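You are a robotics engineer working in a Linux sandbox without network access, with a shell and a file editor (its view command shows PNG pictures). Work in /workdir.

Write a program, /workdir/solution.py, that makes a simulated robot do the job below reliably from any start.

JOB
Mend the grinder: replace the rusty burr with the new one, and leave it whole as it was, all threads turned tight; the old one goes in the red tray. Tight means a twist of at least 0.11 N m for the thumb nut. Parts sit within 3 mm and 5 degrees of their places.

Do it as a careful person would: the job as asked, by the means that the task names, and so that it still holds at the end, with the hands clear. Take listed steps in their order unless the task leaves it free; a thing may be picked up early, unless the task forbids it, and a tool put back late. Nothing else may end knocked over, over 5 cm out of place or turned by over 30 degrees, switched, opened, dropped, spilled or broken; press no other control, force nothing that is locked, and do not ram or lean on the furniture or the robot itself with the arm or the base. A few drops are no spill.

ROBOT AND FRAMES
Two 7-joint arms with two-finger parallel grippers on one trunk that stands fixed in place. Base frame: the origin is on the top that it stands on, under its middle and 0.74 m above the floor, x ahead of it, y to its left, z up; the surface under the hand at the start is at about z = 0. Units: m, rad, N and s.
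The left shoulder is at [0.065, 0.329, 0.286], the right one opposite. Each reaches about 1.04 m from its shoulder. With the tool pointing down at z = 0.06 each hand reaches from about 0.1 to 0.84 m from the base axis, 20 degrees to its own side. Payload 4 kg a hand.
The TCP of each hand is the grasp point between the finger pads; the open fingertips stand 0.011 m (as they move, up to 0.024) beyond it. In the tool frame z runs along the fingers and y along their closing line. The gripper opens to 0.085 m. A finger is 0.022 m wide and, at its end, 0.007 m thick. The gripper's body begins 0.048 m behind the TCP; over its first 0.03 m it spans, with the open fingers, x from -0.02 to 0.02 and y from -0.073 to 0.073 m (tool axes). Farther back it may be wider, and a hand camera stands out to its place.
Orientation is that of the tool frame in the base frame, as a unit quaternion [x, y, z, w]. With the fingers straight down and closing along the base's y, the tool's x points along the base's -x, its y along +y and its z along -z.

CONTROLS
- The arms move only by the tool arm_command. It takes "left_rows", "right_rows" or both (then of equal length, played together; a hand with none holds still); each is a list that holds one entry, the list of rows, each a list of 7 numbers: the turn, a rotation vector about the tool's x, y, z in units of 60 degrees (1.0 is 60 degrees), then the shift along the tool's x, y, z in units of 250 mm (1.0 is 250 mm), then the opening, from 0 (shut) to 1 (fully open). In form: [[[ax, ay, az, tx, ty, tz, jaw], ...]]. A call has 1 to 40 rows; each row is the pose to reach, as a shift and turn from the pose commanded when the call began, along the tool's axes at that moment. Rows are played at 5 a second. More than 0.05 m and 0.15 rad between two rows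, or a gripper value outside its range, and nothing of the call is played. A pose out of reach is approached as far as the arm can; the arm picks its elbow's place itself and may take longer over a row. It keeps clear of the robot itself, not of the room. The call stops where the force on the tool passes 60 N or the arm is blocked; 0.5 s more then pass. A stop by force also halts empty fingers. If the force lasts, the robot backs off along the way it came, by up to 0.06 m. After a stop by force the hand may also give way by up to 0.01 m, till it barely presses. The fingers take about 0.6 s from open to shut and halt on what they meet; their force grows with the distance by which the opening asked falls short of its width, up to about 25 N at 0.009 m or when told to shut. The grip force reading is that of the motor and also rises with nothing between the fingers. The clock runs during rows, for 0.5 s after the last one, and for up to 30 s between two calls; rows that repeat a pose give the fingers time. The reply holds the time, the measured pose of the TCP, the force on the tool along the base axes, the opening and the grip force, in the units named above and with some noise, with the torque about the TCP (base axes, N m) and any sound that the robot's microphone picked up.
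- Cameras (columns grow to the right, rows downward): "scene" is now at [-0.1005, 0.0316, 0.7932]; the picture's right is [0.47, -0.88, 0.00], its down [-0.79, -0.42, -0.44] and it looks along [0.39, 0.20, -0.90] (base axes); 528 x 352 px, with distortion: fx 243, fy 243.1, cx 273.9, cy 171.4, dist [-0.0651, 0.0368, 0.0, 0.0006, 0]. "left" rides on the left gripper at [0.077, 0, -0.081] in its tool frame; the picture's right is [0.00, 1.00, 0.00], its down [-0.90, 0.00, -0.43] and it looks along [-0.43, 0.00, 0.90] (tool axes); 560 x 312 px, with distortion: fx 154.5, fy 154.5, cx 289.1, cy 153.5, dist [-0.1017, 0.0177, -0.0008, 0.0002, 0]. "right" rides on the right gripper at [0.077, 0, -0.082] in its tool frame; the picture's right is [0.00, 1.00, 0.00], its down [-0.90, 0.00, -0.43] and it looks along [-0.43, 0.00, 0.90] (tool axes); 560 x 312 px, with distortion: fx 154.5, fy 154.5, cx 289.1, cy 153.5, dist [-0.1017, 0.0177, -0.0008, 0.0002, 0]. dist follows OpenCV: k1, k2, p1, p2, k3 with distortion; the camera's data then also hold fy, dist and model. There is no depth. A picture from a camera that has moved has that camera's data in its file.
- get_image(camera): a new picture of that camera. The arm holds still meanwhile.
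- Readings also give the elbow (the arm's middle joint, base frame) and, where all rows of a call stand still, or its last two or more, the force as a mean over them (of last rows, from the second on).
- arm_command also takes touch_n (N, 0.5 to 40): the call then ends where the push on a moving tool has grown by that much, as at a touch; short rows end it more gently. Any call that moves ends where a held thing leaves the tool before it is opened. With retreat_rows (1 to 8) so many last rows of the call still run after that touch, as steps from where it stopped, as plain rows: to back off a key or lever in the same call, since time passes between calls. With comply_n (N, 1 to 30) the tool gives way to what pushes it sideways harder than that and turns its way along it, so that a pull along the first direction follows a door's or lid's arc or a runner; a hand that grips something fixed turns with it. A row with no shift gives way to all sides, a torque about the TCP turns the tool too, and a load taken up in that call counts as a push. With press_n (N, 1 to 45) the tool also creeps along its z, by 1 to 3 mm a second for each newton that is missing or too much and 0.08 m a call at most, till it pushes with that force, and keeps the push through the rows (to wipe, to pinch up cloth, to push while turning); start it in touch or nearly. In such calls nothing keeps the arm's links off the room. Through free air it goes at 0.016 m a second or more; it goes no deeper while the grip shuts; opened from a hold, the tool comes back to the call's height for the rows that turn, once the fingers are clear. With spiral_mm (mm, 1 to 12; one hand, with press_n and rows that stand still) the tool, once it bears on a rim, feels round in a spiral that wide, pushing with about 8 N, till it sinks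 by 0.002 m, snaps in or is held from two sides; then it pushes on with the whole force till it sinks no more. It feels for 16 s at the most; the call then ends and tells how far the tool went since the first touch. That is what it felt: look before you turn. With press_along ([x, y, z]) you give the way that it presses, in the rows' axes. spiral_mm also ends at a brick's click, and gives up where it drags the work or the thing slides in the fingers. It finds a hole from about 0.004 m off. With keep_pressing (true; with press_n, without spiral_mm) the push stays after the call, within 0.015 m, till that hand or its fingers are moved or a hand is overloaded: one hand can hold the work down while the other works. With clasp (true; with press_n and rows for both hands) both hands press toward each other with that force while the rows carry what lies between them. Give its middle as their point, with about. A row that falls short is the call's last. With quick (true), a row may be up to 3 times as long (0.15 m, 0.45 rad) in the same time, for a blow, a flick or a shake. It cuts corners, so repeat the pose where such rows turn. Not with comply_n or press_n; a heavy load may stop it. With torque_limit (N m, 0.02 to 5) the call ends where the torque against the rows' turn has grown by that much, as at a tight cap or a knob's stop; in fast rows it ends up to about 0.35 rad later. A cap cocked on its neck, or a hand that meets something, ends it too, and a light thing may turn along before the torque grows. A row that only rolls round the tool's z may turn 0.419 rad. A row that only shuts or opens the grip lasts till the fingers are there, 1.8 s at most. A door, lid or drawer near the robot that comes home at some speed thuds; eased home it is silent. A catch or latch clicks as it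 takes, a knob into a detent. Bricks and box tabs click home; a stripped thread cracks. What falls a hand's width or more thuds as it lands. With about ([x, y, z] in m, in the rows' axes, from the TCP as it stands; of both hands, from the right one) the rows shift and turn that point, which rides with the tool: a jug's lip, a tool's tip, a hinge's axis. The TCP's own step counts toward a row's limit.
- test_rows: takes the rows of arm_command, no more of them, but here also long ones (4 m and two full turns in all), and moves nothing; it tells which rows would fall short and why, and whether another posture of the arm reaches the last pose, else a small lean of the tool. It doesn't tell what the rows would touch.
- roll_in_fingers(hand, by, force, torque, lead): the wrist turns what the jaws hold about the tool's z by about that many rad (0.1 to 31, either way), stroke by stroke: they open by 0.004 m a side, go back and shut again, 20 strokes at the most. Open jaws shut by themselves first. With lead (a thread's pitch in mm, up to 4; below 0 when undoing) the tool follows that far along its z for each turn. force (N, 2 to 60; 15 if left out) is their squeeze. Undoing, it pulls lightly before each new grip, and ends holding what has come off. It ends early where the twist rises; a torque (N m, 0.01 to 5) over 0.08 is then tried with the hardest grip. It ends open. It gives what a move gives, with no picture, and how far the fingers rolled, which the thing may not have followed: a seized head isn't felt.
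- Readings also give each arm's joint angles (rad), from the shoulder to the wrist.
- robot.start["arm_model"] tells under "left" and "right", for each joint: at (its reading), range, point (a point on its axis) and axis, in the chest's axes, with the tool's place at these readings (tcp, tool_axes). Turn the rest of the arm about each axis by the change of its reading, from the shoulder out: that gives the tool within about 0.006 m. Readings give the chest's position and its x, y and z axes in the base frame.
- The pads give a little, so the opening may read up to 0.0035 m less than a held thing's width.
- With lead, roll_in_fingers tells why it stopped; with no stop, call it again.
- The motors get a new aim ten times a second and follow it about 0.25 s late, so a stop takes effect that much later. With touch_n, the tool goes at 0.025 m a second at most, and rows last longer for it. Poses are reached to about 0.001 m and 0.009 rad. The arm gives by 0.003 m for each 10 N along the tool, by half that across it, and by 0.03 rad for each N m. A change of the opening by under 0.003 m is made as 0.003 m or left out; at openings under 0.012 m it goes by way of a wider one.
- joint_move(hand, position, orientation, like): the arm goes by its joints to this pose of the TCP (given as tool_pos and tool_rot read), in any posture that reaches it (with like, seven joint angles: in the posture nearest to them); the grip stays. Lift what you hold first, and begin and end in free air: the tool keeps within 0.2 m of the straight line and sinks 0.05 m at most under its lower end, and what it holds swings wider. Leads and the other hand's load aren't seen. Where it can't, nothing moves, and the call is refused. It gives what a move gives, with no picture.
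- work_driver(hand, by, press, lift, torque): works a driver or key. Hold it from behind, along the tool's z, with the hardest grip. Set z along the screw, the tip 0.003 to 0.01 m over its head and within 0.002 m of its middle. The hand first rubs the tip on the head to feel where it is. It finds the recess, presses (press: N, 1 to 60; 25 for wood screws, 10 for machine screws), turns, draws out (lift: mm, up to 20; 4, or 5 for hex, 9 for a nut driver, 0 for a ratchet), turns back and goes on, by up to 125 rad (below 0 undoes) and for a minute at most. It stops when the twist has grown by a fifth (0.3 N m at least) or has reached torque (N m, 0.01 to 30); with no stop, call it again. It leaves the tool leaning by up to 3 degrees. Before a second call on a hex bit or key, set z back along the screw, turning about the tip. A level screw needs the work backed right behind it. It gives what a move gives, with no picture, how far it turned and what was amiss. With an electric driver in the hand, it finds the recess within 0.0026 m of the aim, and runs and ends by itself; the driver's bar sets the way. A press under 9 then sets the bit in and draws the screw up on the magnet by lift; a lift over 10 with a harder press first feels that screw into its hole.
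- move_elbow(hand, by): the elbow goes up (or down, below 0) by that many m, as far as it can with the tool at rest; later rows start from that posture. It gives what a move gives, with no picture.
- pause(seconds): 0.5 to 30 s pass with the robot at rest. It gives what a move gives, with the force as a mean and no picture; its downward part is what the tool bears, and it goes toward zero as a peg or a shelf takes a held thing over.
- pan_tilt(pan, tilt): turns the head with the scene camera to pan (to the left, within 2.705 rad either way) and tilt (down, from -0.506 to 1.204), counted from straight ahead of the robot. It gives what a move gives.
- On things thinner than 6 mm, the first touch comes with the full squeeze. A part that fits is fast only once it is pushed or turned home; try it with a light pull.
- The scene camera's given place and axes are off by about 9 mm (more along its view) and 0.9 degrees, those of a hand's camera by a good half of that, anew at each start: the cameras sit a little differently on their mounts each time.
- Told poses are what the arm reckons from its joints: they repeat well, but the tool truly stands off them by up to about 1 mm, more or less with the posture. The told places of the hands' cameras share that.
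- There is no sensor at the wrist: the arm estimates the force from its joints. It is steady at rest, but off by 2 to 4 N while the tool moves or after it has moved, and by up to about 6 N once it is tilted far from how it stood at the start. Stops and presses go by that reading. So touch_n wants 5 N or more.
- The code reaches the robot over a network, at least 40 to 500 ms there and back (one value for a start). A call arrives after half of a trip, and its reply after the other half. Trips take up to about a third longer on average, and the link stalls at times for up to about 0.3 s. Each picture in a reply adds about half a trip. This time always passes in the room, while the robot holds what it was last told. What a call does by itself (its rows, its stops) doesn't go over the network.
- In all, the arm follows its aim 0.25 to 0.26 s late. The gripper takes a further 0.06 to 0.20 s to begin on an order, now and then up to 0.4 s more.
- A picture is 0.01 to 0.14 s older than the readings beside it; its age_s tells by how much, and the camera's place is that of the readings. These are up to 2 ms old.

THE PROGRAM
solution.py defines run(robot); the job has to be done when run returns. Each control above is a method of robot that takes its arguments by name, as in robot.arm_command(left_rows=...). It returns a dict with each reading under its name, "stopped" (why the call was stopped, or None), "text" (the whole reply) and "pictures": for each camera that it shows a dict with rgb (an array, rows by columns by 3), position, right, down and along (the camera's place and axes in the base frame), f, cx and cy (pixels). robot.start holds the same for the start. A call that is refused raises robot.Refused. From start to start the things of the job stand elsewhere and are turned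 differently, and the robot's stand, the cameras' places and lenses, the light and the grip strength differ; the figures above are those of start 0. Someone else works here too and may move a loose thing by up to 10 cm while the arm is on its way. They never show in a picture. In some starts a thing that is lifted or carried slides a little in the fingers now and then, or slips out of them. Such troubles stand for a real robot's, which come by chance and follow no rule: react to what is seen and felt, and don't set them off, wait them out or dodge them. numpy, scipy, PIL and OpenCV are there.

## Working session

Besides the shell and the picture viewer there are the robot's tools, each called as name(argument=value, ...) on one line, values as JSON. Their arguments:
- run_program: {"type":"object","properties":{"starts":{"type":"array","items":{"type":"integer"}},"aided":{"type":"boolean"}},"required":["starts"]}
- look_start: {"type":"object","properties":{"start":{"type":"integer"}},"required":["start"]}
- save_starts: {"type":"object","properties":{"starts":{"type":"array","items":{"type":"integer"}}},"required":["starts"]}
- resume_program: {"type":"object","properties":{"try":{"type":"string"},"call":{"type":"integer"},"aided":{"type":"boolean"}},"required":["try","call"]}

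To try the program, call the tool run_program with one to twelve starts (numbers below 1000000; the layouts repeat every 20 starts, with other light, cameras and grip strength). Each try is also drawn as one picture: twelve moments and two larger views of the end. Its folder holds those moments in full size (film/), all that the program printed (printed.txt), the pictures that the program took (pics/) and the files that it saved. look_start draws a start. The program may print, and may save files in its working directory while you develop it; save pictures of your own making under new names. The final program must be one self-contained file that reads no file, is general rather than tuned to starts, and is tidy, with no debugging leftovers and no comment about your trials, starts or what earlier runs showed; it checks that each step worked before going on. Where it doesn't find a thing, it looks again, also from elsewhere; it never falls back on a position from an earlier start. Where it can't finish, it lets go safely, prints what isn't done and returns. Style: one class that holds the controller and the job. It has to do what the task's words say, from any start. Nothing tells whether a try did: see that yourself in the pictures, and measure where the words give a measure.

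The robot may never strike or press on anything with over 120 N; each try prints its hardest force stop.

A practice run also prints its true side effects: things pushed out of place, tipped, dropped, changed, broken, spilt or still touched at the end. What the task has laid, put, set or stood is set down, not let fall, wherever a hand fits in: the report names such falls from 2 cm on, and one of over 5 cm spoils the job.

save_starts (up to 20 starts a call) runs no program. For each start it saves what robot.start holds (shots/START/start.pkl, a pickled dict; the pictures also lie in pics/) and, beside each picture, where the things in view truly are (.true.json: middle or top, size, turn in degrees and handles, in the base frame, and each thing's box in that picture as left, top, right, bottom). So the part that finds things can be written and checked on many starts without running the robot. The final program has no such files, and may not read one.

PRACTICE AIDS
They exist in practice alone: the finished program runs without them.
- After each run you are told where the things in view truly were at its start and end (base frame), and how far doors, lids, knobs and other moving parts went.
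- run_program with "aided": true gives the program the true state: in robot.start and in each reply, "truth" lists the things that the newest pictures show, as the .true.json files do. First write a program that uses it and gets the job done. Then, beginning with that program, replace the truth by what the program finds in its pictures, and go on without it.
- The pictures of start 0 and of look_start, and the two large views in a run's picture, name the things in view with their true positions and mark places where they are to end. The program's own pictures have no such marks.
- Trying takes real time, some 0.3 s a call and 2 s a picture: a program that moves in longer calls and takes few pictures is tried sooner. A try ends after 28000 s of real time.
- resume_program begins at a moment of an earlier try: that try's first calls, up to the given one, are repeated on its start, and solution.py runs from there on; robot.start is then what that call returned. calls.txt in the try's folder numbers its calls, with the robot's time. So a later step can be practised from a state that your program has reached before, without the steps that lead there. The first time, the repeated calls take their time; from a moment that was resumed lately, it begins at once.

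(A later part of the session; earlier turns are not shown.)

```bash
cd /workdir; sed -n 320,680p main.py
```

```text
                weights.append(edge.weight)
            slope, shift, weight = map(np.concatenate, (slopes, shifts, weights))
            prior = np.diag([1e4, 1e4, 10] + [3e5] * len(outlines))
            change = np.zeros(len(prior))
            for scatter in (2, 1, 0.6, 0.4, 0.4):
                trust = weight / (1 + ((shift - slope @ change) / scatter) ** 2) ** 2
                change = np.linalg.solve((slope.T * trust) @ slope + prior, slope.T @ (trust * shift))
            pose += change[:3]
        return pose, change[3:], np.mean((np.abs(shift - slope @ change) < 0.6) & (weight > 0.1))

    def solve_mount(self, views, poses):
        """Fits the hand camera's mount to views of the whole grinder; tells the misfit in pixels."""
        rays = []
        for view, pose in zip(views, poses):
            for k, outline in enumerate(MILL_OUTLINES):
                own = self.measure(view, [outline], pose)[0]
                edge = self.edges(view, outline, own, 0.0, 1.5)
                seen = edge.points + edge.shift[:, None] * edge.normals - view.eye
                rays.append((view, k, seen @ view.axes.T, np.sqrt(edge.weight) / edge.pixel))

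        def misfits(x):
            terms = [x[:3] / 0.01, x[3:6] / 0.02, x[9:] / 0.0005]
            for view, k, seen, weight in rays:
                self.remount(view, x[:6])
                (points, normals), ray = MILL_OUTLINES[k][0], seen @ view.axes
                hit = view.eye + ray * ((points[:, 2] - view.eye[2]) / ray[:, 2])[:, None]
                hit = (hit - [x[6], x[7], 0]) @ rotation(x[8] * UP)
                off = norm(hit[:, :2]) - norm(points[:, :2]) if k else dot(hit - points, normals)
                terms.append((off - x[9 + k]) * weight)
            return np.concatenate(terms)

        guess = np.r_[self.mounts[self.hand], poses[-1], np.zeros(len(MILL_OUTLINES))]
        fit = optimize.least_squares(misfits, guess, loss="soft_l1", f_scale=0.3, x_scale=0.001)
        return fit.x[:6], fit.x[6:9], np.percentile(np.abs(fit.fun), 75)

    def without_robot(self, view):
        """A view's colour classes, less the fingers and the arms."""
        kinds = view.kinds.copy()
        if view.camera != "scene":
            kinds[int(view.picture["cy"]) + 15:] = UNSEEN
        for hand, arm in self.arms.items():
            tcp, axes = self.tool_pose(hand, view.reading)
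            joints = [arm.shoulder * [1, 1, 0], arm.shoulder, view.reading[f"{hand}_elbow"]]
            if hand != view.camera:
                joints += [tcp - arm.lengths[2] * axes[:, 2], tcp]
            points = np.concatenate([np.linspace(a, b, 15) for a, b in zip(joints, joints[1:])])
            for point, (row, column) in zip(points, self.project(view, points).T):
                if row != -9:
                    size = 0.08 * view.picture["f"] / ((point - view.eye) @ view.axes[2])
                    cv2.circle(kinds, (int(column), int(row)), int(size), UNSEEN, -1)
        return kinds

    def paint_over(self, view, kinds, points):
        """Marks what a convex body hides as unseen."""
        pixels = self.project(view, points).T[:, ::-1].astype(np.int32)
        if np.all(pixels != -9):
            cv2.fillConvexPoly(kinds, cv2.convexHull(pixels), UNSEEN)

    @staticmethod
    def laid(part, rest, points):
        """Where points of a part are when it rests with some pose, z and tilt."""
        turn = rotation(rest.pose[2] * UP) @ rotation([rest.tilt, 0, 0])
        return points @ turn.T + [*rest.pose[:2], rest.z - np.min(part.hull @ turn[2])]

    def ground(self, points):
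        """The height of what a loose part would rest on at some places."""
        local = ((points - [*self.mill[:2], 0]) @ rotation(self.mill[2] * UP))[..., :2]
        in_tray = np.any([norm(points[..., :2] - pose[:2]) < 0.065 for pose in self.trays.values()], 0)
        return np.select([(norm(local) < 0.046) & (self.cover.pose is None),
                          np.abs(local).max(-1) < 0.063, in_tray], [COVER_TOP, BOX_TOP, TRAY_FLOOR])

    def blobs(self, view, part, near, span):
        """Points of the table in front of which a patch like the part's first solid shows."""
        colours, piece = part.solids[0][:2]
        ticks = np.arange(-span, span, np.ptp(piece[:, 0]) / 10)
        grid = np.concatenate(np.meshgrid(near[0] + ticks, near[1] + ticks, 0.0), 2)
        layer = self.sample(view, np.isin(view.kinds, colours), grid)
        contrast = cv2.GaussianBlur(layer, (0, 0), 3.5) - cv2.GaussianBlur(layer, (0, 0), 8)
        peaks = (contrast == ndimage.maximum_filter(contrast, 7)) & (contrast > 0.06)
        rank = contrast[peaks] * (norm(grid[peaks][:, :2] - near[:2]) - 2 * span)
        return grid[peaks][np.argsort(rank)[:6]]

    def compare(self, view, part, centre, z, tilt, yaw, slack):
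        """Draws a part with its first solid on the line of sight to a point, and slides it
        by some pixels to where edges and colours fit best. Gives that rest with its score."""
        rest = Record(pose=np.array([0.0, 0.0, yaw]), z=z, tilt=tilt, score=0.0)
        own = self.laid(part, rest, part.solids[0][1].mean(0))
        rest.centre = view.eye + (centre - view.eye) * (own[2] - view.eye[2]) / (centre[2] - view.eye[2])
        rest.pose[:2] = (rest.centre - own)[:2]
        pieces = [(label, self.laid(part, rest, piece))
                  for label, solid in enumerate(part.solids, 1) for piece in solid[1:]]
        pieces.sort(key=lambda piece: -norm(piece[1].mean(0) - view.eye))
        outlines = [self.project(view, points).T[:, ::-1] for _, points in pieces]
        corner = np.vstack(outlines).min(0).astype(int) - 4
        size = np.vstack(outlines).max(0).astype(int) + 6 - corner
        if corner.min() < -12 or size.max() > 200:
            return rest
        drawing = np.zeros(3 * size[::-1], np.uint8)
        for (label, _), pixels in zip(pieces, outlines):
            cv2.fillConvexPoly(drawing, cv2.convexHull(np.int32(3 * (pixels - corner) + 1.5)), label)
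        masks = [cv2.resize(np.float32(drawing == label + 1), size.tolist(), interpolation=cv2.INTER_AREA)
                 for label in range(len(part.solids))]

        def overlap(image, weights):
            window = cv2.getRectSubPix(image, (size + 2 * slack).tolist(), (corner + (size - 1) / 2).tolist())
            return cv2.matchTemplate(window, np.float32(weights / np.abs(weights).sum()), cv2.TM_CCORR)

        grain = sum(self.slope(mask) ** 2 for mask in masks)
        edges = sum(overlap(image, weights) * np.abs(weights).sum()
                    for image, weights in zip(view.grain, (grain.real, grain.imag))) / np.abs(grain).sum()
        whole, shares = cv2.dilate(sum(masks), np.ones((2, 2))), []
        for (colours, *_), mask in zip(part.solids, masks):
            if colours:
                layer = np.float32(np.isin(view.kinds, colours))
                rim = np.maximum(cv2.dilate(mask, np.ones((5, 5))) - whole, 1e-3)
                shares.append(overlap(layer, mask ** 2 + 1e-3) - 0.5 * overlap(layer, rim))
        scores = np.sqrt(np.maximum(edges, 0) * np.exp(np.log(np.maximum(shares, 0.01)).mean(0)))
        best = np.unravel_index(scores.argmax(), scores.shape)
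        nearby = self.project(view, rest.centre + 0.001 * np.eye(3, k=-1))
        step = 0.001 * np.linalg.lstsq(nearby[:, 1:] - nearby[:, :1], np.subtract(best, slack), rcond=None)[0]
        rest.pose[:2] += step
        rest.centre[:2] += step
        rest.score = scores[best]
        return rest

    @staticmethod
    def slope(image):
        """An image's gradient, as complex numbers."""
        soft = cv2.GaussianBlur(image, (0, 0), 0.6)
        return (cv2.Sobel(soft, -1, 1, 0) + 1j * cv2.Sobel(soft, -1, 0, 1)) / 8

    def best_rest(self, view, part, seed, z, tilt):
        """Turns a part on a line of sight until it fits best."""
        slack = int(2 + 0.2 * np.ptp(part.solids[0][1][:, 0]) * view.picture["f"] / norm(seed - view.eye))
        yaws = np.arange(0, 360, 12) if tilt or part is self.crank else [0]
        rest = max((self.compare(view, part, seed, z, tilt, yaw, slack) for yaw in np.radians(yaws)),
                   key=lambda rest: rest.score)
        yaws = rest.pose[2] + np.radians(np.arange(-9, 10, 3) if len(yaws) > 1 else [0])
        return max((self.compare(view, part, rest.centre, z, tilt, yaw, 3) for yaw in yaws),
                   key=lambda rest: rest.score)

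    def identify(self, view, part, near, span):
        """The ways in which a part may lie near a place, the likeliest first."""
        view.kinds = self.without_robot(view)
        for other in self.parts:
            if other is not part and other.pose is not None and other.tilt is not None:
                self.paint_over(view, view.kinds, self.laid(other, other, other.hull))
        slopes = self.slope(np.log(view.rgb + 15))
        grain = np.mean(slopes ** 2, 2) / (np.mean(np.abs(slopes) ** 2, 2) + 0.03 ** 2)
        view.grain = np.float32([grain.real, grain.imag])
        rests = []
        for seed in self.blobs(view, part, near, span):
            for z in (0.0, TRAY_FLOOR, BOX_TOP, COVER_TOP):
                point = seed + (view.eye - seed) * (z + 0.015) / view.eye[2]
                if z in self.ground(point + circle(part.middle, 0)[0]):
                    rests += [self.best_rest(view, part, seed, z, tilt) for tilt in np.radians(part.tilts)]
        for rest in rests:
            bare = rest.z == TRAY_FLOOR or self.on_map(self.free, rest.centre[None])[0] > 0
            rest.score *= (1.0 if bare else 0.8) * (0.93 if rest.tilt else 1.0)
            if part is self.nut and not rest.tilt:
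                middle, face = (self.sample(view, view.rgb[..., 1], self.placed(
                    circle(radius, 0.019), rest.pose, rest.z)[0]) for radius in (0.0015, 0.0065))
                rest.tilt = math.pi if middle.mean() < 0.72 * np.median(face) else 0.0
        return sorted(rests, key=lambda rest: -rest.score)

    def draw_map(self):
        """Distances from each cell of the table to what isn't bare top, the leaflet and the walls."""
        cells = np.stack(np.indices(MAP_SHAPE), -1) * MAP_CELL + MAP_CORNER
        points = np.dstack([cells, np.zeros(MAP_SHAPE)])
        bare, ground, pale = np.zeros((3, *MAP_SHAPE), bool)
        for view in self.views:
            kinds = self.without_robot(view)
            for layer, wanted in ((bare, [TABLE]), (ground, [TABLE, BLUE]), (pale, [PALE])):
                seen = self.sample(view, np.isin(kinds, wanted), points) > 0.6
                layer |= ndimage.binary_opening(seen, np.ones((3, 3)))
        patches = ndimage.label(ground)[0]
        table = np.argwhere(patches == np.bincount(patches[ground]).argmax())
        hull = cv2.convexHull(table[:, ::-1].astype(np.int32))
        inside = cv2.fillConvexPoly(np.zeros(MAP_SHAPE, np.uint8), hull, 1) > 0
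        mast = (cells[..., 0] < 0.1) & (np.abs(cells[..., 1]) < 0.09)
        solid = ndimage.binary_opening(pale & ~ground & ~mast, np.ones((5, 5)))
        leaflet = ndimage.binary_opening(solid & inside, np.ones((5, 5)))
        self.free, self.to_leaflet, self.to_wall = (
            MAP_CELL * ndimage.distance_transform_edt(np.pad(layer[1:-1, 1:-1], 1))
            for layer in (bare & inside, ~leaflet, ~(solid & ~inside)))

    @staticmethod
    def on_map(layer, points):
        cells = np.moveaxis((points[..., :2] - MAP_CORNER) / MAP_CELL, -1, 0)
        return ndimage.map_coordinates(layer, cells, order=1)

    # ---------------------------------------------------------------- planning

    def read_arm(self, hand):
        model = self.reading["arm_model"][hand]
        chest = np.array(self.reading["chest axes"])
        points = np.array([*model["point"], model["tcp"]]) @ chest + self.reading["chest position"]
        axes = np.array(model["axis"]) @ chest
        return Record(at=model["at"], limits=np.array(model["range"]).T, points=points,
                      axes=axes / norm(axes)[:, None], tool=(np.array(model["tool_axes"]) @ chest).T,
                      shoulder=points[1], side=np.sign(axes[0, 2]),
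                      lengths=norm(np.diff(points[1::2], axis=0)))

    @staticmethod
    def chain(arm, angles):
        """The joints' points (the TCP last), their axes and the tool's axes at these angles."""
        points, axes, tool = arm.points.copy(), arm.axes.copy(), arm.tool
        for k, turn in reversed(list(enumerate(rotation(axes * (angles - arm.at)[:, None])))):
            points[k + 1:] = points[k] + (points[k + 1:] - points[k]) @ turn.T
            axes[k + 1:], tool = axes[k + 1:] @ turn.T, turn @ tool
        return points, axes, tool

    def posture(self, stance):
        """Joint angles, elbow and wrist at a stance, with the elbow straight up."""
        arm, axes = self.arms[self.hand], tool_axes(stance)
        upper, fore, hand = arm.lengths
        wrist = stance[..., :3] - hand * axes[..., 2]
        span = wrist - arm.shoulder
        swing = np.arctan2(span[..., 1], span[..., 0])
        bend = np.arccos(np.clip((dot(span, span) - upper ** 2 - fore ** 2) / (2 * upper * fore), -1, 1))
        tilt = (np.arctan2(norm(span[..., :2]), span[..., 2])
                - np.arctan2(fore * np.sin(bend), upper + fore * np.cos(bend)))
        upper_way, fore_way = (np.sin(a)[..., None] * heading(swing) + np.cos(a)[..., None] * UP
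                               for a in (tilt, tilt + bend))
        hinge, wrist_hinge = heading(swing + math.pi / 2), np.cross(fore_way, axes[..., 2])
        twist = np.arctan2(dot(np.cross(wrist_hinge, hinge), fore_way), dot(hinge, wrist_hinge))
        roll = np.arctan2(dot(np.cross(wrist_hinge, axes[..., 1]), axes[..., 2]),
                          -dot(wrist_hinge, axes[..., 1]))
        angles = [arm.side * swing, tilt, 0 * tilt, bend, arm.side * twist,
                  np.arccos(np.clip(dot(fore_way, axes[..., 2]), -1, 1)), arm.side * roll]
        return np.stack(angles, -1), arm.shoulder + upper * upper_way, wrist

    def poised(self, path, sway=0.9):
        """How many stances of a path the arm will pass with its elbow up and off the walls.

        Along rows the arm moves its joints as little as it can, which lets the elbow wander.
        """
        arm, angles = self.arms[self.hand], self.joints
        upright, elbows, _ = self.posture(path)
        room = np.minimum(self.on_map(self.to_wall, elbows) - 0.015,
                          min(self.on_map(self.to_wall, self.chain(arm, angles)[0][3:4])[0] - 0.002, 0.13))
        for k, stance in enumerate(path):
            for _ in range(2):
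                points, axes, tool = self.chain(arm, angles)
                slopes = np.hstack([np.cross(axes, points[7] - points[:7]), axes]).T
                turn = Rotation.from_matrix(tool_axes(stance) @ tool.T).as_rotvec()
                angles = angles + np.linalg.pinv(slopes, 1e-3) @ np.r_[stance[:3] - points[7], turn]
            if (np.abs(angles - upright[k])[[0, 2]].max() > sway
                    or np.any(np.clip(angles, *arm.limits + [[0.04], [-0.04]]) != angles)
                    or self.on_map(self.to_wall, points[3:4])[0] < room[k] or points[3, 2] < 0.34):
                return k
        return len(path)

    @staticmethod
    def middle(part):
        return part.pose[:2] + part.middle * heading(part.pose[2])[:2]

    def posts(self, part=None, place=(math.inf, math.inf)):
        """Upright cylinders (x, y, radius, height) round what stands about, less a part
        and the grinder or the tray that is at a place."""
        posts = MAST + [(*arm.shoulder[:2], 0.065, 0.4) for arm in self.arms.values()] + self.blocked
        posts += [(*pose[:2], 0.085, 0.03) for pose in self.trays.values()
                  if norm(pose[:2] - place[:2]) > 0.06]
        posts += [(*self.middle(other), other.radius, other.z + 0.045) for other in self.parts
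                  if other.pose is not None and not (part and other.name == part.name)]
        if norm(self.mill[:2] - place[:2]) < 0.012:
            return posts
        mill = [(0, 0, 0.066, BOX_TOP), (0, 0, 0.015, 0.167)]
        mill += [(x, y, 0.026, BOX_TOP) for x in (-0.044, 0.044) for y in (-0.044, 0.044)]
        if self.hopper.pose is None:
            mill += [(0, 0, 0.046, COVER_TOP)]
        if self.crank.pose is None:
            mill += [(0.05, 0, 0.018, 0.148), (0.084, 0, 0.016, 0.17)]
        turn = rotation(self.mill[2] * UP)[:2, :2]
        return posts + [(*(self.mill[:2] + turn @ post[:2]), *post[2:]) for post in mill]

    def crowding(self, stance, posts):
        """Grows from zero as the hand or the forearm comes near something."""
        _, elbow, wrist = self.posture(stance)
        balls = stance[..., None, :3] + HAND_BALLS[:, :3] @ np.swapaxes(tool_axes(stance), -1, -2)
        balls = np.concatenate([balls, np.stack([elbow, (elbow + wrist) / 2], -2)], -2)
        z = balls[..., 2]
        gaps = [self.on_map(self.to_wall, balls),
                np.hypot(self.on_map(self.to_leaflet, balls) + 0.2 * z, np.maximum(z - 0.27, 0))]
        for x, y, radius, top in posts:
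            beside, over = norm(balls[..., :2] - (x, y)) - radius, z - top
            gaps.append(np.hypot(np.maximum(beside, 0), np.maximum(over, 0))
                        + np.minimum(np.maximum(beside, over), 0))
        gaps = np.min(gaps, 0) - np.r_[HAND_BALLS[:, 3], 0.05, 0.05]
        return np.sum(np.maximum(1 - gaps / 0.04, 0) ** 2 + np.minimum(gaps / 0.015, 0) ** 2, -1)

    def strain(self, stance):
        """Grows from zero as the arm comes near a limit."""
        angles, _, wrist = self.posture(stance)
        span = wrist - self.arms[self.hand].shoulder
        excess = [(norm(span) - 0.69) / 0.015, (0.29 - norm(span)) / 0.015,
                  (0.16 - norm(span[..., :2])) / 0.04, (np.abs(angles[..., 4]) - 1.5) / 0.5,
                  (angles[..., 5] - 1.7) / 0.15, (0.45 - angles[..., 5]) / 0.2,
                  (np.abs(angles[..., 6]) - 2.4) / 0.4]
        return np.sum(np.maximum(excess, 0) ** 2, 0)

    def burden(self, stance, posts):
        return self.strain(stance) + self.crowding(stance, posts)

    def reluctance(self, stance):
        """Favours the middle of the wrist's range, little turning and grips that haven't failed."""
        roll = stance[..., 3] - self.easy_yaw(stance)
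        change = 0.0 if self.here is None else roll - (self.here[3] - self.easy_yaw(self.here))
        failed = sum(np.exp(-norm((stance - miss) / [0.03, 0.03, 0.03, 0.6, 0.3]) ** 2) for miss in self.misses)
        return 0.03 * roll ** 2 + 0.06 * change ** 2 + 4 * failed

    @staticmethod
    def stance(where, z, yaw, lean=0.0, ahead=0.0, aside=0.0):
        point = np.asarray(where)[..., :2] + (
            ahead * heading(yaw) + aside * heading(yaw + math.pi / 2))[..., :2]
        return np.stack(np.broadcast_arrays(point[..., 0], point[..., 1], z, yaw, lean), -1)

    def gripping(self, part, where, z, yaw):
        """The stance that holds a part with its foot at a place."""
        ahead = part.ahead + (part.off if part is self.held else 0.0)
        return self.stance(where, z + part.hold, yaw, part.lean, ahead, part.aside)

    def viewing(self, part, where, z, yaw):
        """The stance near that grip that has the camera about straight over the place."""
        return self.stance(where, z + part.hold, yaw, part.lean, 0.055 if part.lean else 0.077)

    def easy_yaw(self, where):
        """The heading at which the last joint stands in the middle of its range."""
        span = np.asarray(where)[..., :2] - self.arms[self.hand].shoulder[:2]
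        return np.arctan2(span[..., 1], span[..., 0]) + math.pi

    def effort(self, part, where, z, yaw, posts):
        """How awkward it is to see and to grip a part at a place with some heading."""
        grip = self.gripping(part, where, z, yaw)
        close = self.viewing(part, where, OVER_MILL if z > 0.03 else OVER_TABLE, yaw)
        stances = [grip, self.viewing(part, where, OVER_MILL, yaw), self.gripping(part, where, OVER_MILL, yaw)]
        return (sum(self.burden(stance, posts) for stance in stances)
                + np.minimum(self.burden(close, posts), 2) + self.reluctance(grip))

    def clearance(self, part, yaw):
        """The height from which to see a loose part and to come down on it."""
        low, high = (self.crowding(np.array([self.viewing(part, self.middle(part), over, yaw),
                                             self.gripping(part, part.pose, over, yaw)]),
                                   self.posts(part, part.pose)).max() for over in (OVER_TABLE, OVER_MILL))
        return OVER_TABLE if part.z < 0.03 and low < high + 1 else OVER_MILL

    def best_yaw(self, part, pose, z):
        """The best heading for a grip, and its effort. The crank is gripped along its arm."""
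        easy = self.easy_yaw(pose)
        if part is self.crank:
            turns = np.array([part.turn] if part is self.held else [0.0, math.pi])
            yaws = easy + wrap(pose[2] + turns - easy)
        else:
            yaws = easy + np.linspace(-2.6, 2.6, 27)
        efforts = self.effort(part, pose, z, yaws, self.posts(part, pose))
        return yaws[efforts.argmin()], efforts.min()

    def choose_hand(self):
        """Takes the hand that gets at everything best and has room from the walls and the leaflet."""
        efforts = {}
        for self.hand, arm in self.arms.items():
```

```bash
cd /workdir; sed -n 680,1060p main.py
```

```text
        for self.hand, arm in self.arms.items():
            places = [(part, self.mill, part.seat) for part in self.parts]
            places += [(self.rusty, self.trays[RED], 0.0), (self.new, self.trays[BLUE], 0.0)]
            elbow = self.posture(self.gripping(self.nut, self.mill, self.nut.seat, 0.0))[1]
            room = np.r_[self.on_map(self.to_wall, elbow[None]),
                         self.on_map(self.to_leaflet, arm.shoulder[None] + 0.15 * heading(0.0))]
            efforts[self.hand] = (sum(self.best_yaw(*place)[1] for place in places)
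                                  + np.maximum(0.3 - room, 0) @ [20, 50])
        self.hand = min(efforts, key=efforts.get)
        return efforts

    def free_spot(self, part):
        """A bare place between the hand and the grinder to lay a part, and the heading to do it with."""
        cells = np.argwhere(self.free[::2, ::2] > part.radius + 0.025)
        spots = cells * 2 * MAP_CELL + MAP_CORNER
        posts = self.posts(part, self.mill) + [(*self.mill[:2], 0.095, 0.17)]
        for x, y, radius, _ in posts:
            spots = spots[norm(spots - (x, y)) > radius + part.radius + 0.02]
        if not len(spots):
            raise RuntimeError(f"there is no room for the {part.name}")
        yaws = self.easy_yaw(spots)[:, None] + np.linspace(-2.0, 2.0, 11)
        feet = spots[:, None] - part.middle * heading(yaws - part.turn)[..., :2]
        ways = np.linspace(spots, self.mill[:2], 12)[:-3]
        drawbacks = (2 * norm(spots - self.mill[:2]) + norm(spots - self.here[:2])
                     + self.strain(self.stance(spots, OVER_MILL + 0.05, self.easy_yaw(spots)))
                     + 10 * np.maximum(0.12 - spots[:, 0], 0)
                     + 10 * np.maximum(part.radius + 0.06 - self.on_map(self.free, spots), 0)
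                     + 10 * np.maximum(0.14 - self.on_map(self.to_leaflet, ways).min(0), 0))
        efforts = self.effort(part, feet, 0.0, yaws, posts) + drawbacks[:, None]
        best = np.unravel_index(efforts.argmin(), efforts.shape)
        return np.r_[feet[best], yaws[best] - part.turn], yaws[best]

    def pinches(self, part):
        """The grips that shut along the axis of a fallen part's tilt: effort, the stance in front
        of the grip, the grip, the lean with which to set the part down, and the part's points."""
        posts, easy = self.posts(part, part.pose), self.easy_yaw(part.pose)
        is_round = part is not self.crank and part.tilt in (0.0, math.pi)
        tip = np.clip(abs(part.tilt) - math.radians(part.settle), 0, math.radians(80))
        for yaw, point, slant, sense in itertools.product(
                part.pose[2] + np.radians(range(0, 360, 20) if is_round else [0]),
                np.array(part.pinch), np.radians([-25, 0, 12, 25, 35, 45]), (-1, 1)):
            rest = Record(pose=np.r_[part.pose[:2], yaw], z=part.z, tilt=part.tilt)
            lean = sense * slant
            if lean < LEANS[0]:
                continue
            yaw = easy + wrap(yaw - sense * math.copysign(math.pi / 2, part.tilt) - easy)
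            grip = np.r_[self.laid(part, rest, point), yaw, lean]
            forward = np.r_[tool_axes(grip)[:, 2], 0, 0]
            depth = (grip[2] - part.z - 0.001 - 0.011 * abs(math.sin(lean))) / math.cos(lean)
            grip += (min(depth, 0.009) - FINGERTIP) * forward
            before = grip - 0.04 * forward
            tipped = LEANS[0] <= lean - sense * tip <= LEANS[1]
            effort = (self.burden(np.array([grip, before, at_height(before, OVER_MILL + 0.03)]), posts).sum()
                      + self.reluctance(grip) + 2 * abs(slant - tip / 2) + 7 * (not tipped))
            yield effort, before, grip, lean - tipped * sense * tip, self.laid(part, rest, part.hull)

    def stroke_range(self):
        """The least and the greatest heading between which the hand can turn on the nut."""
        yaws = self.easy_yaw(self.mill) + np.linspace(-2.0, 2.0, 41)
        stances = self.gripping(self.nut, self.mill, self.nut.seat, yaws)
        crowding = self.crowding(stances, self.posts(self.nut, self.mill))
        runs = ndimage.label(crowding <= crowding.min() + 0.6)[0]
        return yaws[runs == np.bincount(runs[runs > 0]).argmax()][[0, -1]]

    # ------------------------------------------------------------------ moving

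    @staticmethod
    def tool_pose(hand, reading):
        return (np.array(reading[f"{hand}_tool_pos"], float),
                Rotation.from_quat(reading[f"{hand}_tool_rot"]).as_matrix())

    @property
    def gap(self):
        return self.reading[f"{self.hand}_finger_gap"]

    @property
    def joints(self):
        return np.array(self.reading[f"{self.hand}_joint angles"])

    def holds(self, part):
        return abs(self.gap - part.width) < min(part.play, 0.6 * part.width)

    def take_stock(self, reading, goal=None, yaw=None):
        """Notes where the hand is. Its turn counts as commanded unless it fell short of the goal."""
        self.reading = reading
        tcp, self.axes = self.tool_pose(self.hand, reading)
        arrived = (goal is not None and not reading["stopped"] and "out of reach" not in reading["text"]
                   and norm(tcp - goal[:3]) < 0.008 and np.abs(self.axes - tool_axes(goal)).max() < 0.04)
        if arrived:
            self.here, self.axes = np.r_[tcp, goal[3:]], tool_axes(goal)
        else:
            yaw = self.here[3] if yaw is None else yaw
            yaw += wrap(math.atan2(-self.axes[0, 1], self.axes[1, 1]) - yaw)
            self.here = np.r_[tcp, yaw, math.atan2(self.axes[2, 0], -self.axes[2, 2])]
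        if self.held and self.gap < 0.4 * self.held.width:
            lost, self.held = self.held, None
            raise LookupError(f"the {lost.name} has left the fingers")
        return arrived

    def play(self, turns, shifts, goal, **options):
        rows = [[*map(float, turn / math.radians(60)), *map(float, shift / 0.25), self.opening / JAW_SPAN]
                for turn, shift in zip(turns, shifts)]
        reading = self.robot.arm_command(**{f"{self.hand}_rows": [rows]}, **options)
        return self.take_stock(reading, goal, (self.here[3] + goal[3]) / 2)

    def steps(self, stances, step=0.04):
        """Straight lines from here through some stances, cut into rows."""
        path = [self.here]
        for stance in stances:
            change = stance - path[-1]
            count = math.ceil(max(norm(change[:3]) / step, norm(change[3:]) / 0.135))
            path += list(np.linspace(path[-1], stance, count + 1)[1:])
        return np.array(path[1:] or path)

    def move(self, *stances, step=0.04, **options):
        """Goes straight from stance to stance; tells whether it got to the last."""
        path = self.steps(stances, step)
        while len(path):
            count = max(np.cumprod(np.abs(path[:40, 3] - self.here[3]) < 2.8).sum(), 1)
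            rows, path = path[:count], path[count:]
            turns = Rotation.from_matrix(self.axes.T @ tool_axes(rows)).as_rotvec()
            if not self.play(turns, (rows[:, :3] - self.here[:3]) @ self.axes, rows[-1], **options):
                return False
        return True

    def twist(self, yaw, pitch=0.0, **options):
        """Rolls the upright hand toward a heading, as far as the elbow lets it; tells the angle.

        At the end it makes up for the pitch of a thread.
        """
        start = self.here
        path = np.linspace(start, np.r_[start[:3], yaw, 0.0], int(abs(yaw - start[3]) / ROLL_STEP) + 2)[1:]
        yaws = path[:max(self.poised(path, sway=1.5), 1), 3]
        climb = UP * pitch * (yaws[-1] - start[3]) / math.tau
        shifts = np.zeros((len(yaws) + 1, 3))
        shifts[-1] = climb @ self.axes
        turns = (start[3] - np.r_[yaws, yaws[-1]])[:, None] * UP
        self.play(turns, shifts, np.r_[start[:3] + climb, yaws[-1], 0.0], **options)
        return self.here[3] - start[3]

    def set_jaws(self, opening):
        self.opening, self.held = opening, None
        self.play([np.zeros(3)], [np.zeros(3)], self.here)

    def joint_move(self, hand, tcp, axes, like):
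        try:
            self.reading = self.robot.joint_move(
                hand=hand, position=tcp.tolist(), like=np.asarray(like, float).tolist(),
                orientation=Rotation.from_matrix(axes).as_quat().tolist())
        except self.robot.Refused:
            return False
        return not self.reading["stopped"]

    def take_up(self, hand):
        """Makes a hand the working one."""
        self.hand = hand
        tcp = self.tool_pose(hand, self.reading)[0]
        self.take_stock(self.reading, yaw=float(self.easy_yaw(tcp)))

    def stow(self, hand):
        """Stands an arm upright, and leans it back if the other has to work close to it."""
        arm = self.arms[hand]
        close = min(norm(pose[:2] - arm.shoulder[:2]) for pose in (self.mill, *self.trays.values())) < 0.38
        for tilt in (0.0, -0.45) if close else (0.0,):
            angles = np.r_[0, tilt, 0, 0.7, 0, 1.2, self.reading[f"{hand}_joint angles"][6]]
            points, _, axes = self.chain(arm, angles)
            if (tilt and self.on_map(self.to_wall, points[3:4])[0] < 0.08
                    or not self.joint_move(hand, points[7], axes, angles)):
                break
        if self.tool_pose(hand, self.reading)[0][2] < 0.6:
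            working = self.hand
            self.take_up(hand)
            self.move(np.r_[0.3, arm.shoulder[1], 0.6, self.here[3], 0.0])
            self.take_up(working)

    def aloft(self, stances, track, leeway, extra=0.0):
        """Lifts stances so that the hand and its load clear all along a track, as far as the arm reaches."""
        hold = self.held.hold if self.held else 0.025
        foot = OVER_MILL if self.on_map(self.to_leaflet, track).min() > leeway else OVER_LEAFLET
        span = self.posture(stances)[2] - self.arms[self.hand].shoulder
        ceiling = stances[:, 2] - span[:, 2] + np.sqrt(np.maximum(0.705 ** 2 - norm(span[:, :2]) ** 2, 0))
        heights = np.maximum(stances[:, 2], np.clip(ceiling, OVER_MILL + hold, foot + hold + extra))
        return np.column_stack([stances[:, :2], heights, stances[:, 3:]])

    def swing_to(self, goal):
        """Goes by the joints, over everything, into the elbow-up posture above a stance."""
        track = [self.chain(self.arms[self.hand], angles)[0][7]
                 for angles in np.linspace(self.joints, self.posture(goal)[0], 12)]
        start, high = self.aloft(np.array([self.here, goal]), np.array(track), 0.12, 0.04)
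        if self.here[2] < start[2] - 0.005:
            self.move(start)
        done = self.joint_move(self.hand, high[:3], tool_axes(high), self.posture(high)[0])
        return self.take_stock(self.reading, high, high[3] if done else None)

    def route(self, goal):
        """Stances that lead up, round the robot's mast and shoulder with little lean, and down to a goal."""
        change = goal - self.here
        if norm(change[:2]) < 0.005 and norm(change[3:]) < 0.05:
            return [goal]
        count = math.ceil(max(norm(change[:2]) / 0.033, norm(change[3:]) / 0.13, 1))
        path = np.linspace(self.here, goal, count + 1)
        for centre in (np.zeros(2), self.arms[self.hand].shoulder[:2]):
            away = path[:, :2] - centre
            push = np.maximum(0.22 / norm(away) - 1, 0) * np.sin(np.linspace(0, math.pi, count + 1))
            path[:, :2] += away * (push * min(norm(change[:2]) / 0.2, 1))[:, None]
        path[:, 4] = np.minimum(path[:, 4], 0.55)
        return [*self.aloft(np.vstack([self.here, path, goal]), path, 0.06), goal]

    def travel(self, goal):
        """Goes to a stance over everything in between: by rows, or else by the joints."""
        swung = False
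        for attempt in range(4):
            path = self.steps(self.route(goal))
            sway = 1.5 if attempt or self.held else 0.9
            if (swung or attempt > 1 or self.poised(path, sway) == len(path)) and self.move(*path):
                return
            swung = self.swing_to(goal) or self.swing_to((self.here + goal) / 2) and self.swing_to(goal)
        raise RuntimeError(f"the {self.hand} hand can't get to {np.round(goal[:3], 2)}")

    def line_up(self, stance):
        """Comes down to a stance and trims away the sideways error."""
        self.move(stance)
        for _ in range(2):
            if norm(self.here[:2] - stance[:2]) > 0.0004:
                self.move(stance)

    def lower(self, stance):
        """Goes down gently until it gets there or touches; tells how far above it stays."""
        if not self.move(stance, touch_n=6) and self.here[2] > stance[2] + 0.007:
            self.move(stance, touch_n=7)
        return self.here[2] - stance[2]

    def land(self, stance):
        """Lowers the held part until it bears on something; tells how far above a stance that is."""
        for beyond in (0.004, 0.012):
            if self.lower(stance - rise(beyond)) > 0.0015:
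                return self.here[2] - stance[2]
        return -math.inf

    def feel_for_hole(self, radius=3):
        """Presses down lightly and feels round until the held part sinks."""
        self.play(np.zeros((2, 3)), np.zeros((2, 3)), self.here, press_n=8, spiral_mm=radius,
                  press_along=(-UP @ self.axes).tolist())
        self.take_stock(self.reading)

    # ----------------------------------------------------------------- finding

    def other_views(self):
        """Pictures from further places, for what the first ones don't show."""
        for pan in (0.0, 0.7, -0.7):
            self.robot.pan_tilt(pan=pan, tilt=1.05)
            yield self.look("scene")
        for hand, arm in self.arms.items():
            self.take_up(hand)
            start = self.here.copy()
            for x, y in ((0.25, 0.9), (0.45, 0.6), (0.25, 0.4)):
                where = np.array([x, y * arm.shoulder[1]])
                self.move(self.here + rise(max(0.4 - self.here[2], 0)),
                          self.stance(where, 0.4, self.here[3], 0.4))
                yield self.look()
            self.move(start)

    def survey(self):
        """Finds the grinder and both trays, and maps the table."""
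        wanted = {"grinder": MILL_MARKS, RED: TRAY_MARKS[RED], BLUE: TRAY_MARKS[BLUE]}
        best = {key: (None, 0.55) for key in wanted}
        first = [self.develop(*item) for item in self.robot.start["pictures"].items()]
        further = self.other_views()
        while first or any(pose is None for pose, _ in best.values()):
            view = first.pop() if first else next(further, None)
            if view is None:
                raise RuntimeError("the grinder or one of the trays is nowhere to be seen")
            self.views.append(view)
            for key, marks in wanted.items():
                found = self.search(view, marks, (0.4, 0.0, 0.0), span=0.75, step=0.004)
                best[key] = max(best[key], found, key=lambda item: item[1])
        self.mill = best.pop("grinder")[0]
        self.trays = {colour: pose for colour, (pose, _) in best.items()}
        self.draw_map()

    def find_square(self, view, marks, near, span=0.15):
        """The pose of the grinder's box or a tray's rim in a view from above, or None."""
        pose, score = self.search(view, marks, near, span=span, turns=np.radians(np.arange(-45, 45, 3)))
        return pose if score > 0.55 else None

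    def locate_mill(self, part):
        """Measures the grinder from straight above; gives the heading for a part's grip and the view."""
        for attempt in range(5):
            yaw = self.best_yaw(part, self.mill, part.seat)[0]
            self.travel(self.viewing(part, self.mill, OVER_MILL + 0.04 * max(attempt - 1, 0), yaw))
            view = self.look()
            pose = self.find_square(view, BOX_MARKS, self.mill, 0.15 + 0.03 * attempt)
            if pose is None:
                continue
            pose, _, quality = self.measure(view, [BOX_OUTLINE], pose)
            moved, self.mill = norm(pose[:2] - self.mill[:2]), pose
            if moved < 0.012 and quality > 0.4:
                return (yaw if part is not self.crank else self.best_yaw(part, pose, part.seat)[0]), view
        raise RuntimeError("the grinder can't be made out")

    def calibration_stances(self):
        """Views of the grinder from three headings and with a lean, as far apart as there is room."""
        yaws = self.easy_yaw(self.mill) + np.linspace(-2.3, 2.3, 24)
        upright = self.stance(self.mill, 0.215, yaws, 0.0, 0.077)
        costs = self.burden(upright, self.posts(self.nut, self.mill))
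        ways = np.exp(1j * yaws)
        total = sum(np.ix_(costs, costs, costs)) + np.abs(sum(np.ix_(ways, ways, ways))) ** 2
        low, middle, high = sorted(np.unravel_index(total.argmin(), total.shape))
        leaning = self.stance(self.mill, 0.225, self.best_yaw(self.ring, self.mill, self.ring.seat)[0],
                              self.ring.lean, 0.035)
        return [upright[high], upright[middle], upright[low], leaning, upright[middle] + rise(0.07)]

    def calibrate(self):
        """Learns how the hand's camera truly sits, and how the grinder and its crank stand."""
        self.swing_to(self.viewing(self.nut, self.mill, OVER_LEAFLET, self.best_yaw(
            self.nut, self.mill, self.nut.seat)[0]))
        for _ in range(3):
            view = self.look()
            pose, score = self.search(view, MILL_MARKS, self.mill, span=0.2, step=0.002)
            if score > 0.55:
                self.mill = pose
            views, poses = [view], []
            for stance in self.calibration_stances():
                self.travel(stance)
                view = self.look()
                pose = self.find_square(view, BOX_MARKS, self.mill)
                if pose is None or norm(pose[:2] - self.mill[:2]) > 0.025:
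                    break
                views.append(view)
                poses.append(self.measure(view, [BOX_OUTLINE], pose)[0])
                self.mill[2] = poses[-1][2]
            else:
                mount, pose, misfit = self.solve_mount(views[1:], poses)
                if misfit < 0.5:
                    break
        else:
            raise RuntimeError("the grinder can't be measured")
        self.mounts[self.hand] = mount
        for view in self.views + views:
            self.remount(view, self.mounts[view.camera])
        ways = [pose + [0, 0, k * math.pi / 2] for k in range(4)]
        self.mill = max(ways, key=lambda way: sum(
            self.share(view, self.crank.marks[2], way, self.crank.seat) for view in views))
        self.views += views
        self.draw_map()

    def find_part(self, view, part, near, z, span=0.15):
        """The pose of a part that stands upright at some height, or None."""
        turns = np.radians(np.arange(-180, 180, 3)) if part is self.crank else (0.0,)
        pose, score = self.search(view, part.marks, near, z, span, turns=turns)
        if score < 0.6:
            return None
        pose, _, quality = self.measure(view, part.outlines, pose, z)
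        return pose if quality > 0.4 else None

    def locate_part(self, part):
        """Measures a part that stands loose from straight above; gives the heading for its grip, or None."""
        for _ in range(4):
            yaw, effort = self.best_yaw(part, part.pose, part.z)
            if effort > AWKWARD:
                break
            self.travel(self.viewing(part, self.middle(part), self.clearance(part, yaw), yaw))
            pose = self.find_part(self.look(), part, part.pose, part.z)
            if pose is None:
                break
            moved, part.pose = norm(pose[:2] - part.pose[:2]), pose
            best = self.best_yaw(part, pose, part.z)[0] if part is self.crank else yaw
            if moved < 0.012 and abs(best - yaw) < 0.3:
                return best
        return None

    def look_down(self, where, height):
        """A view of a place from about that height, or None if the hand can't get over it."""
        yaws = self.easy_yaw(where) + np.linspace(-2.2, 2.2, 23)
        stances = np.concatenate([self.stance(where, z, yaws, lean, 0.065 + lean * (0.025 + 0.87 * z))
                                  for z in (height, max(height, OVER_MILL + 0.025)) for lean in (0.0, 0.5)])
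        costs = (self.burden(stances, self.posts()) + self.reluctance(stances)
                 + 8 * (stances[:, 2] - height) + stances[:, 4])
        if costs.min() > AWKWARD:
            return None
        self.travel(stances[costs.argmin()])
```

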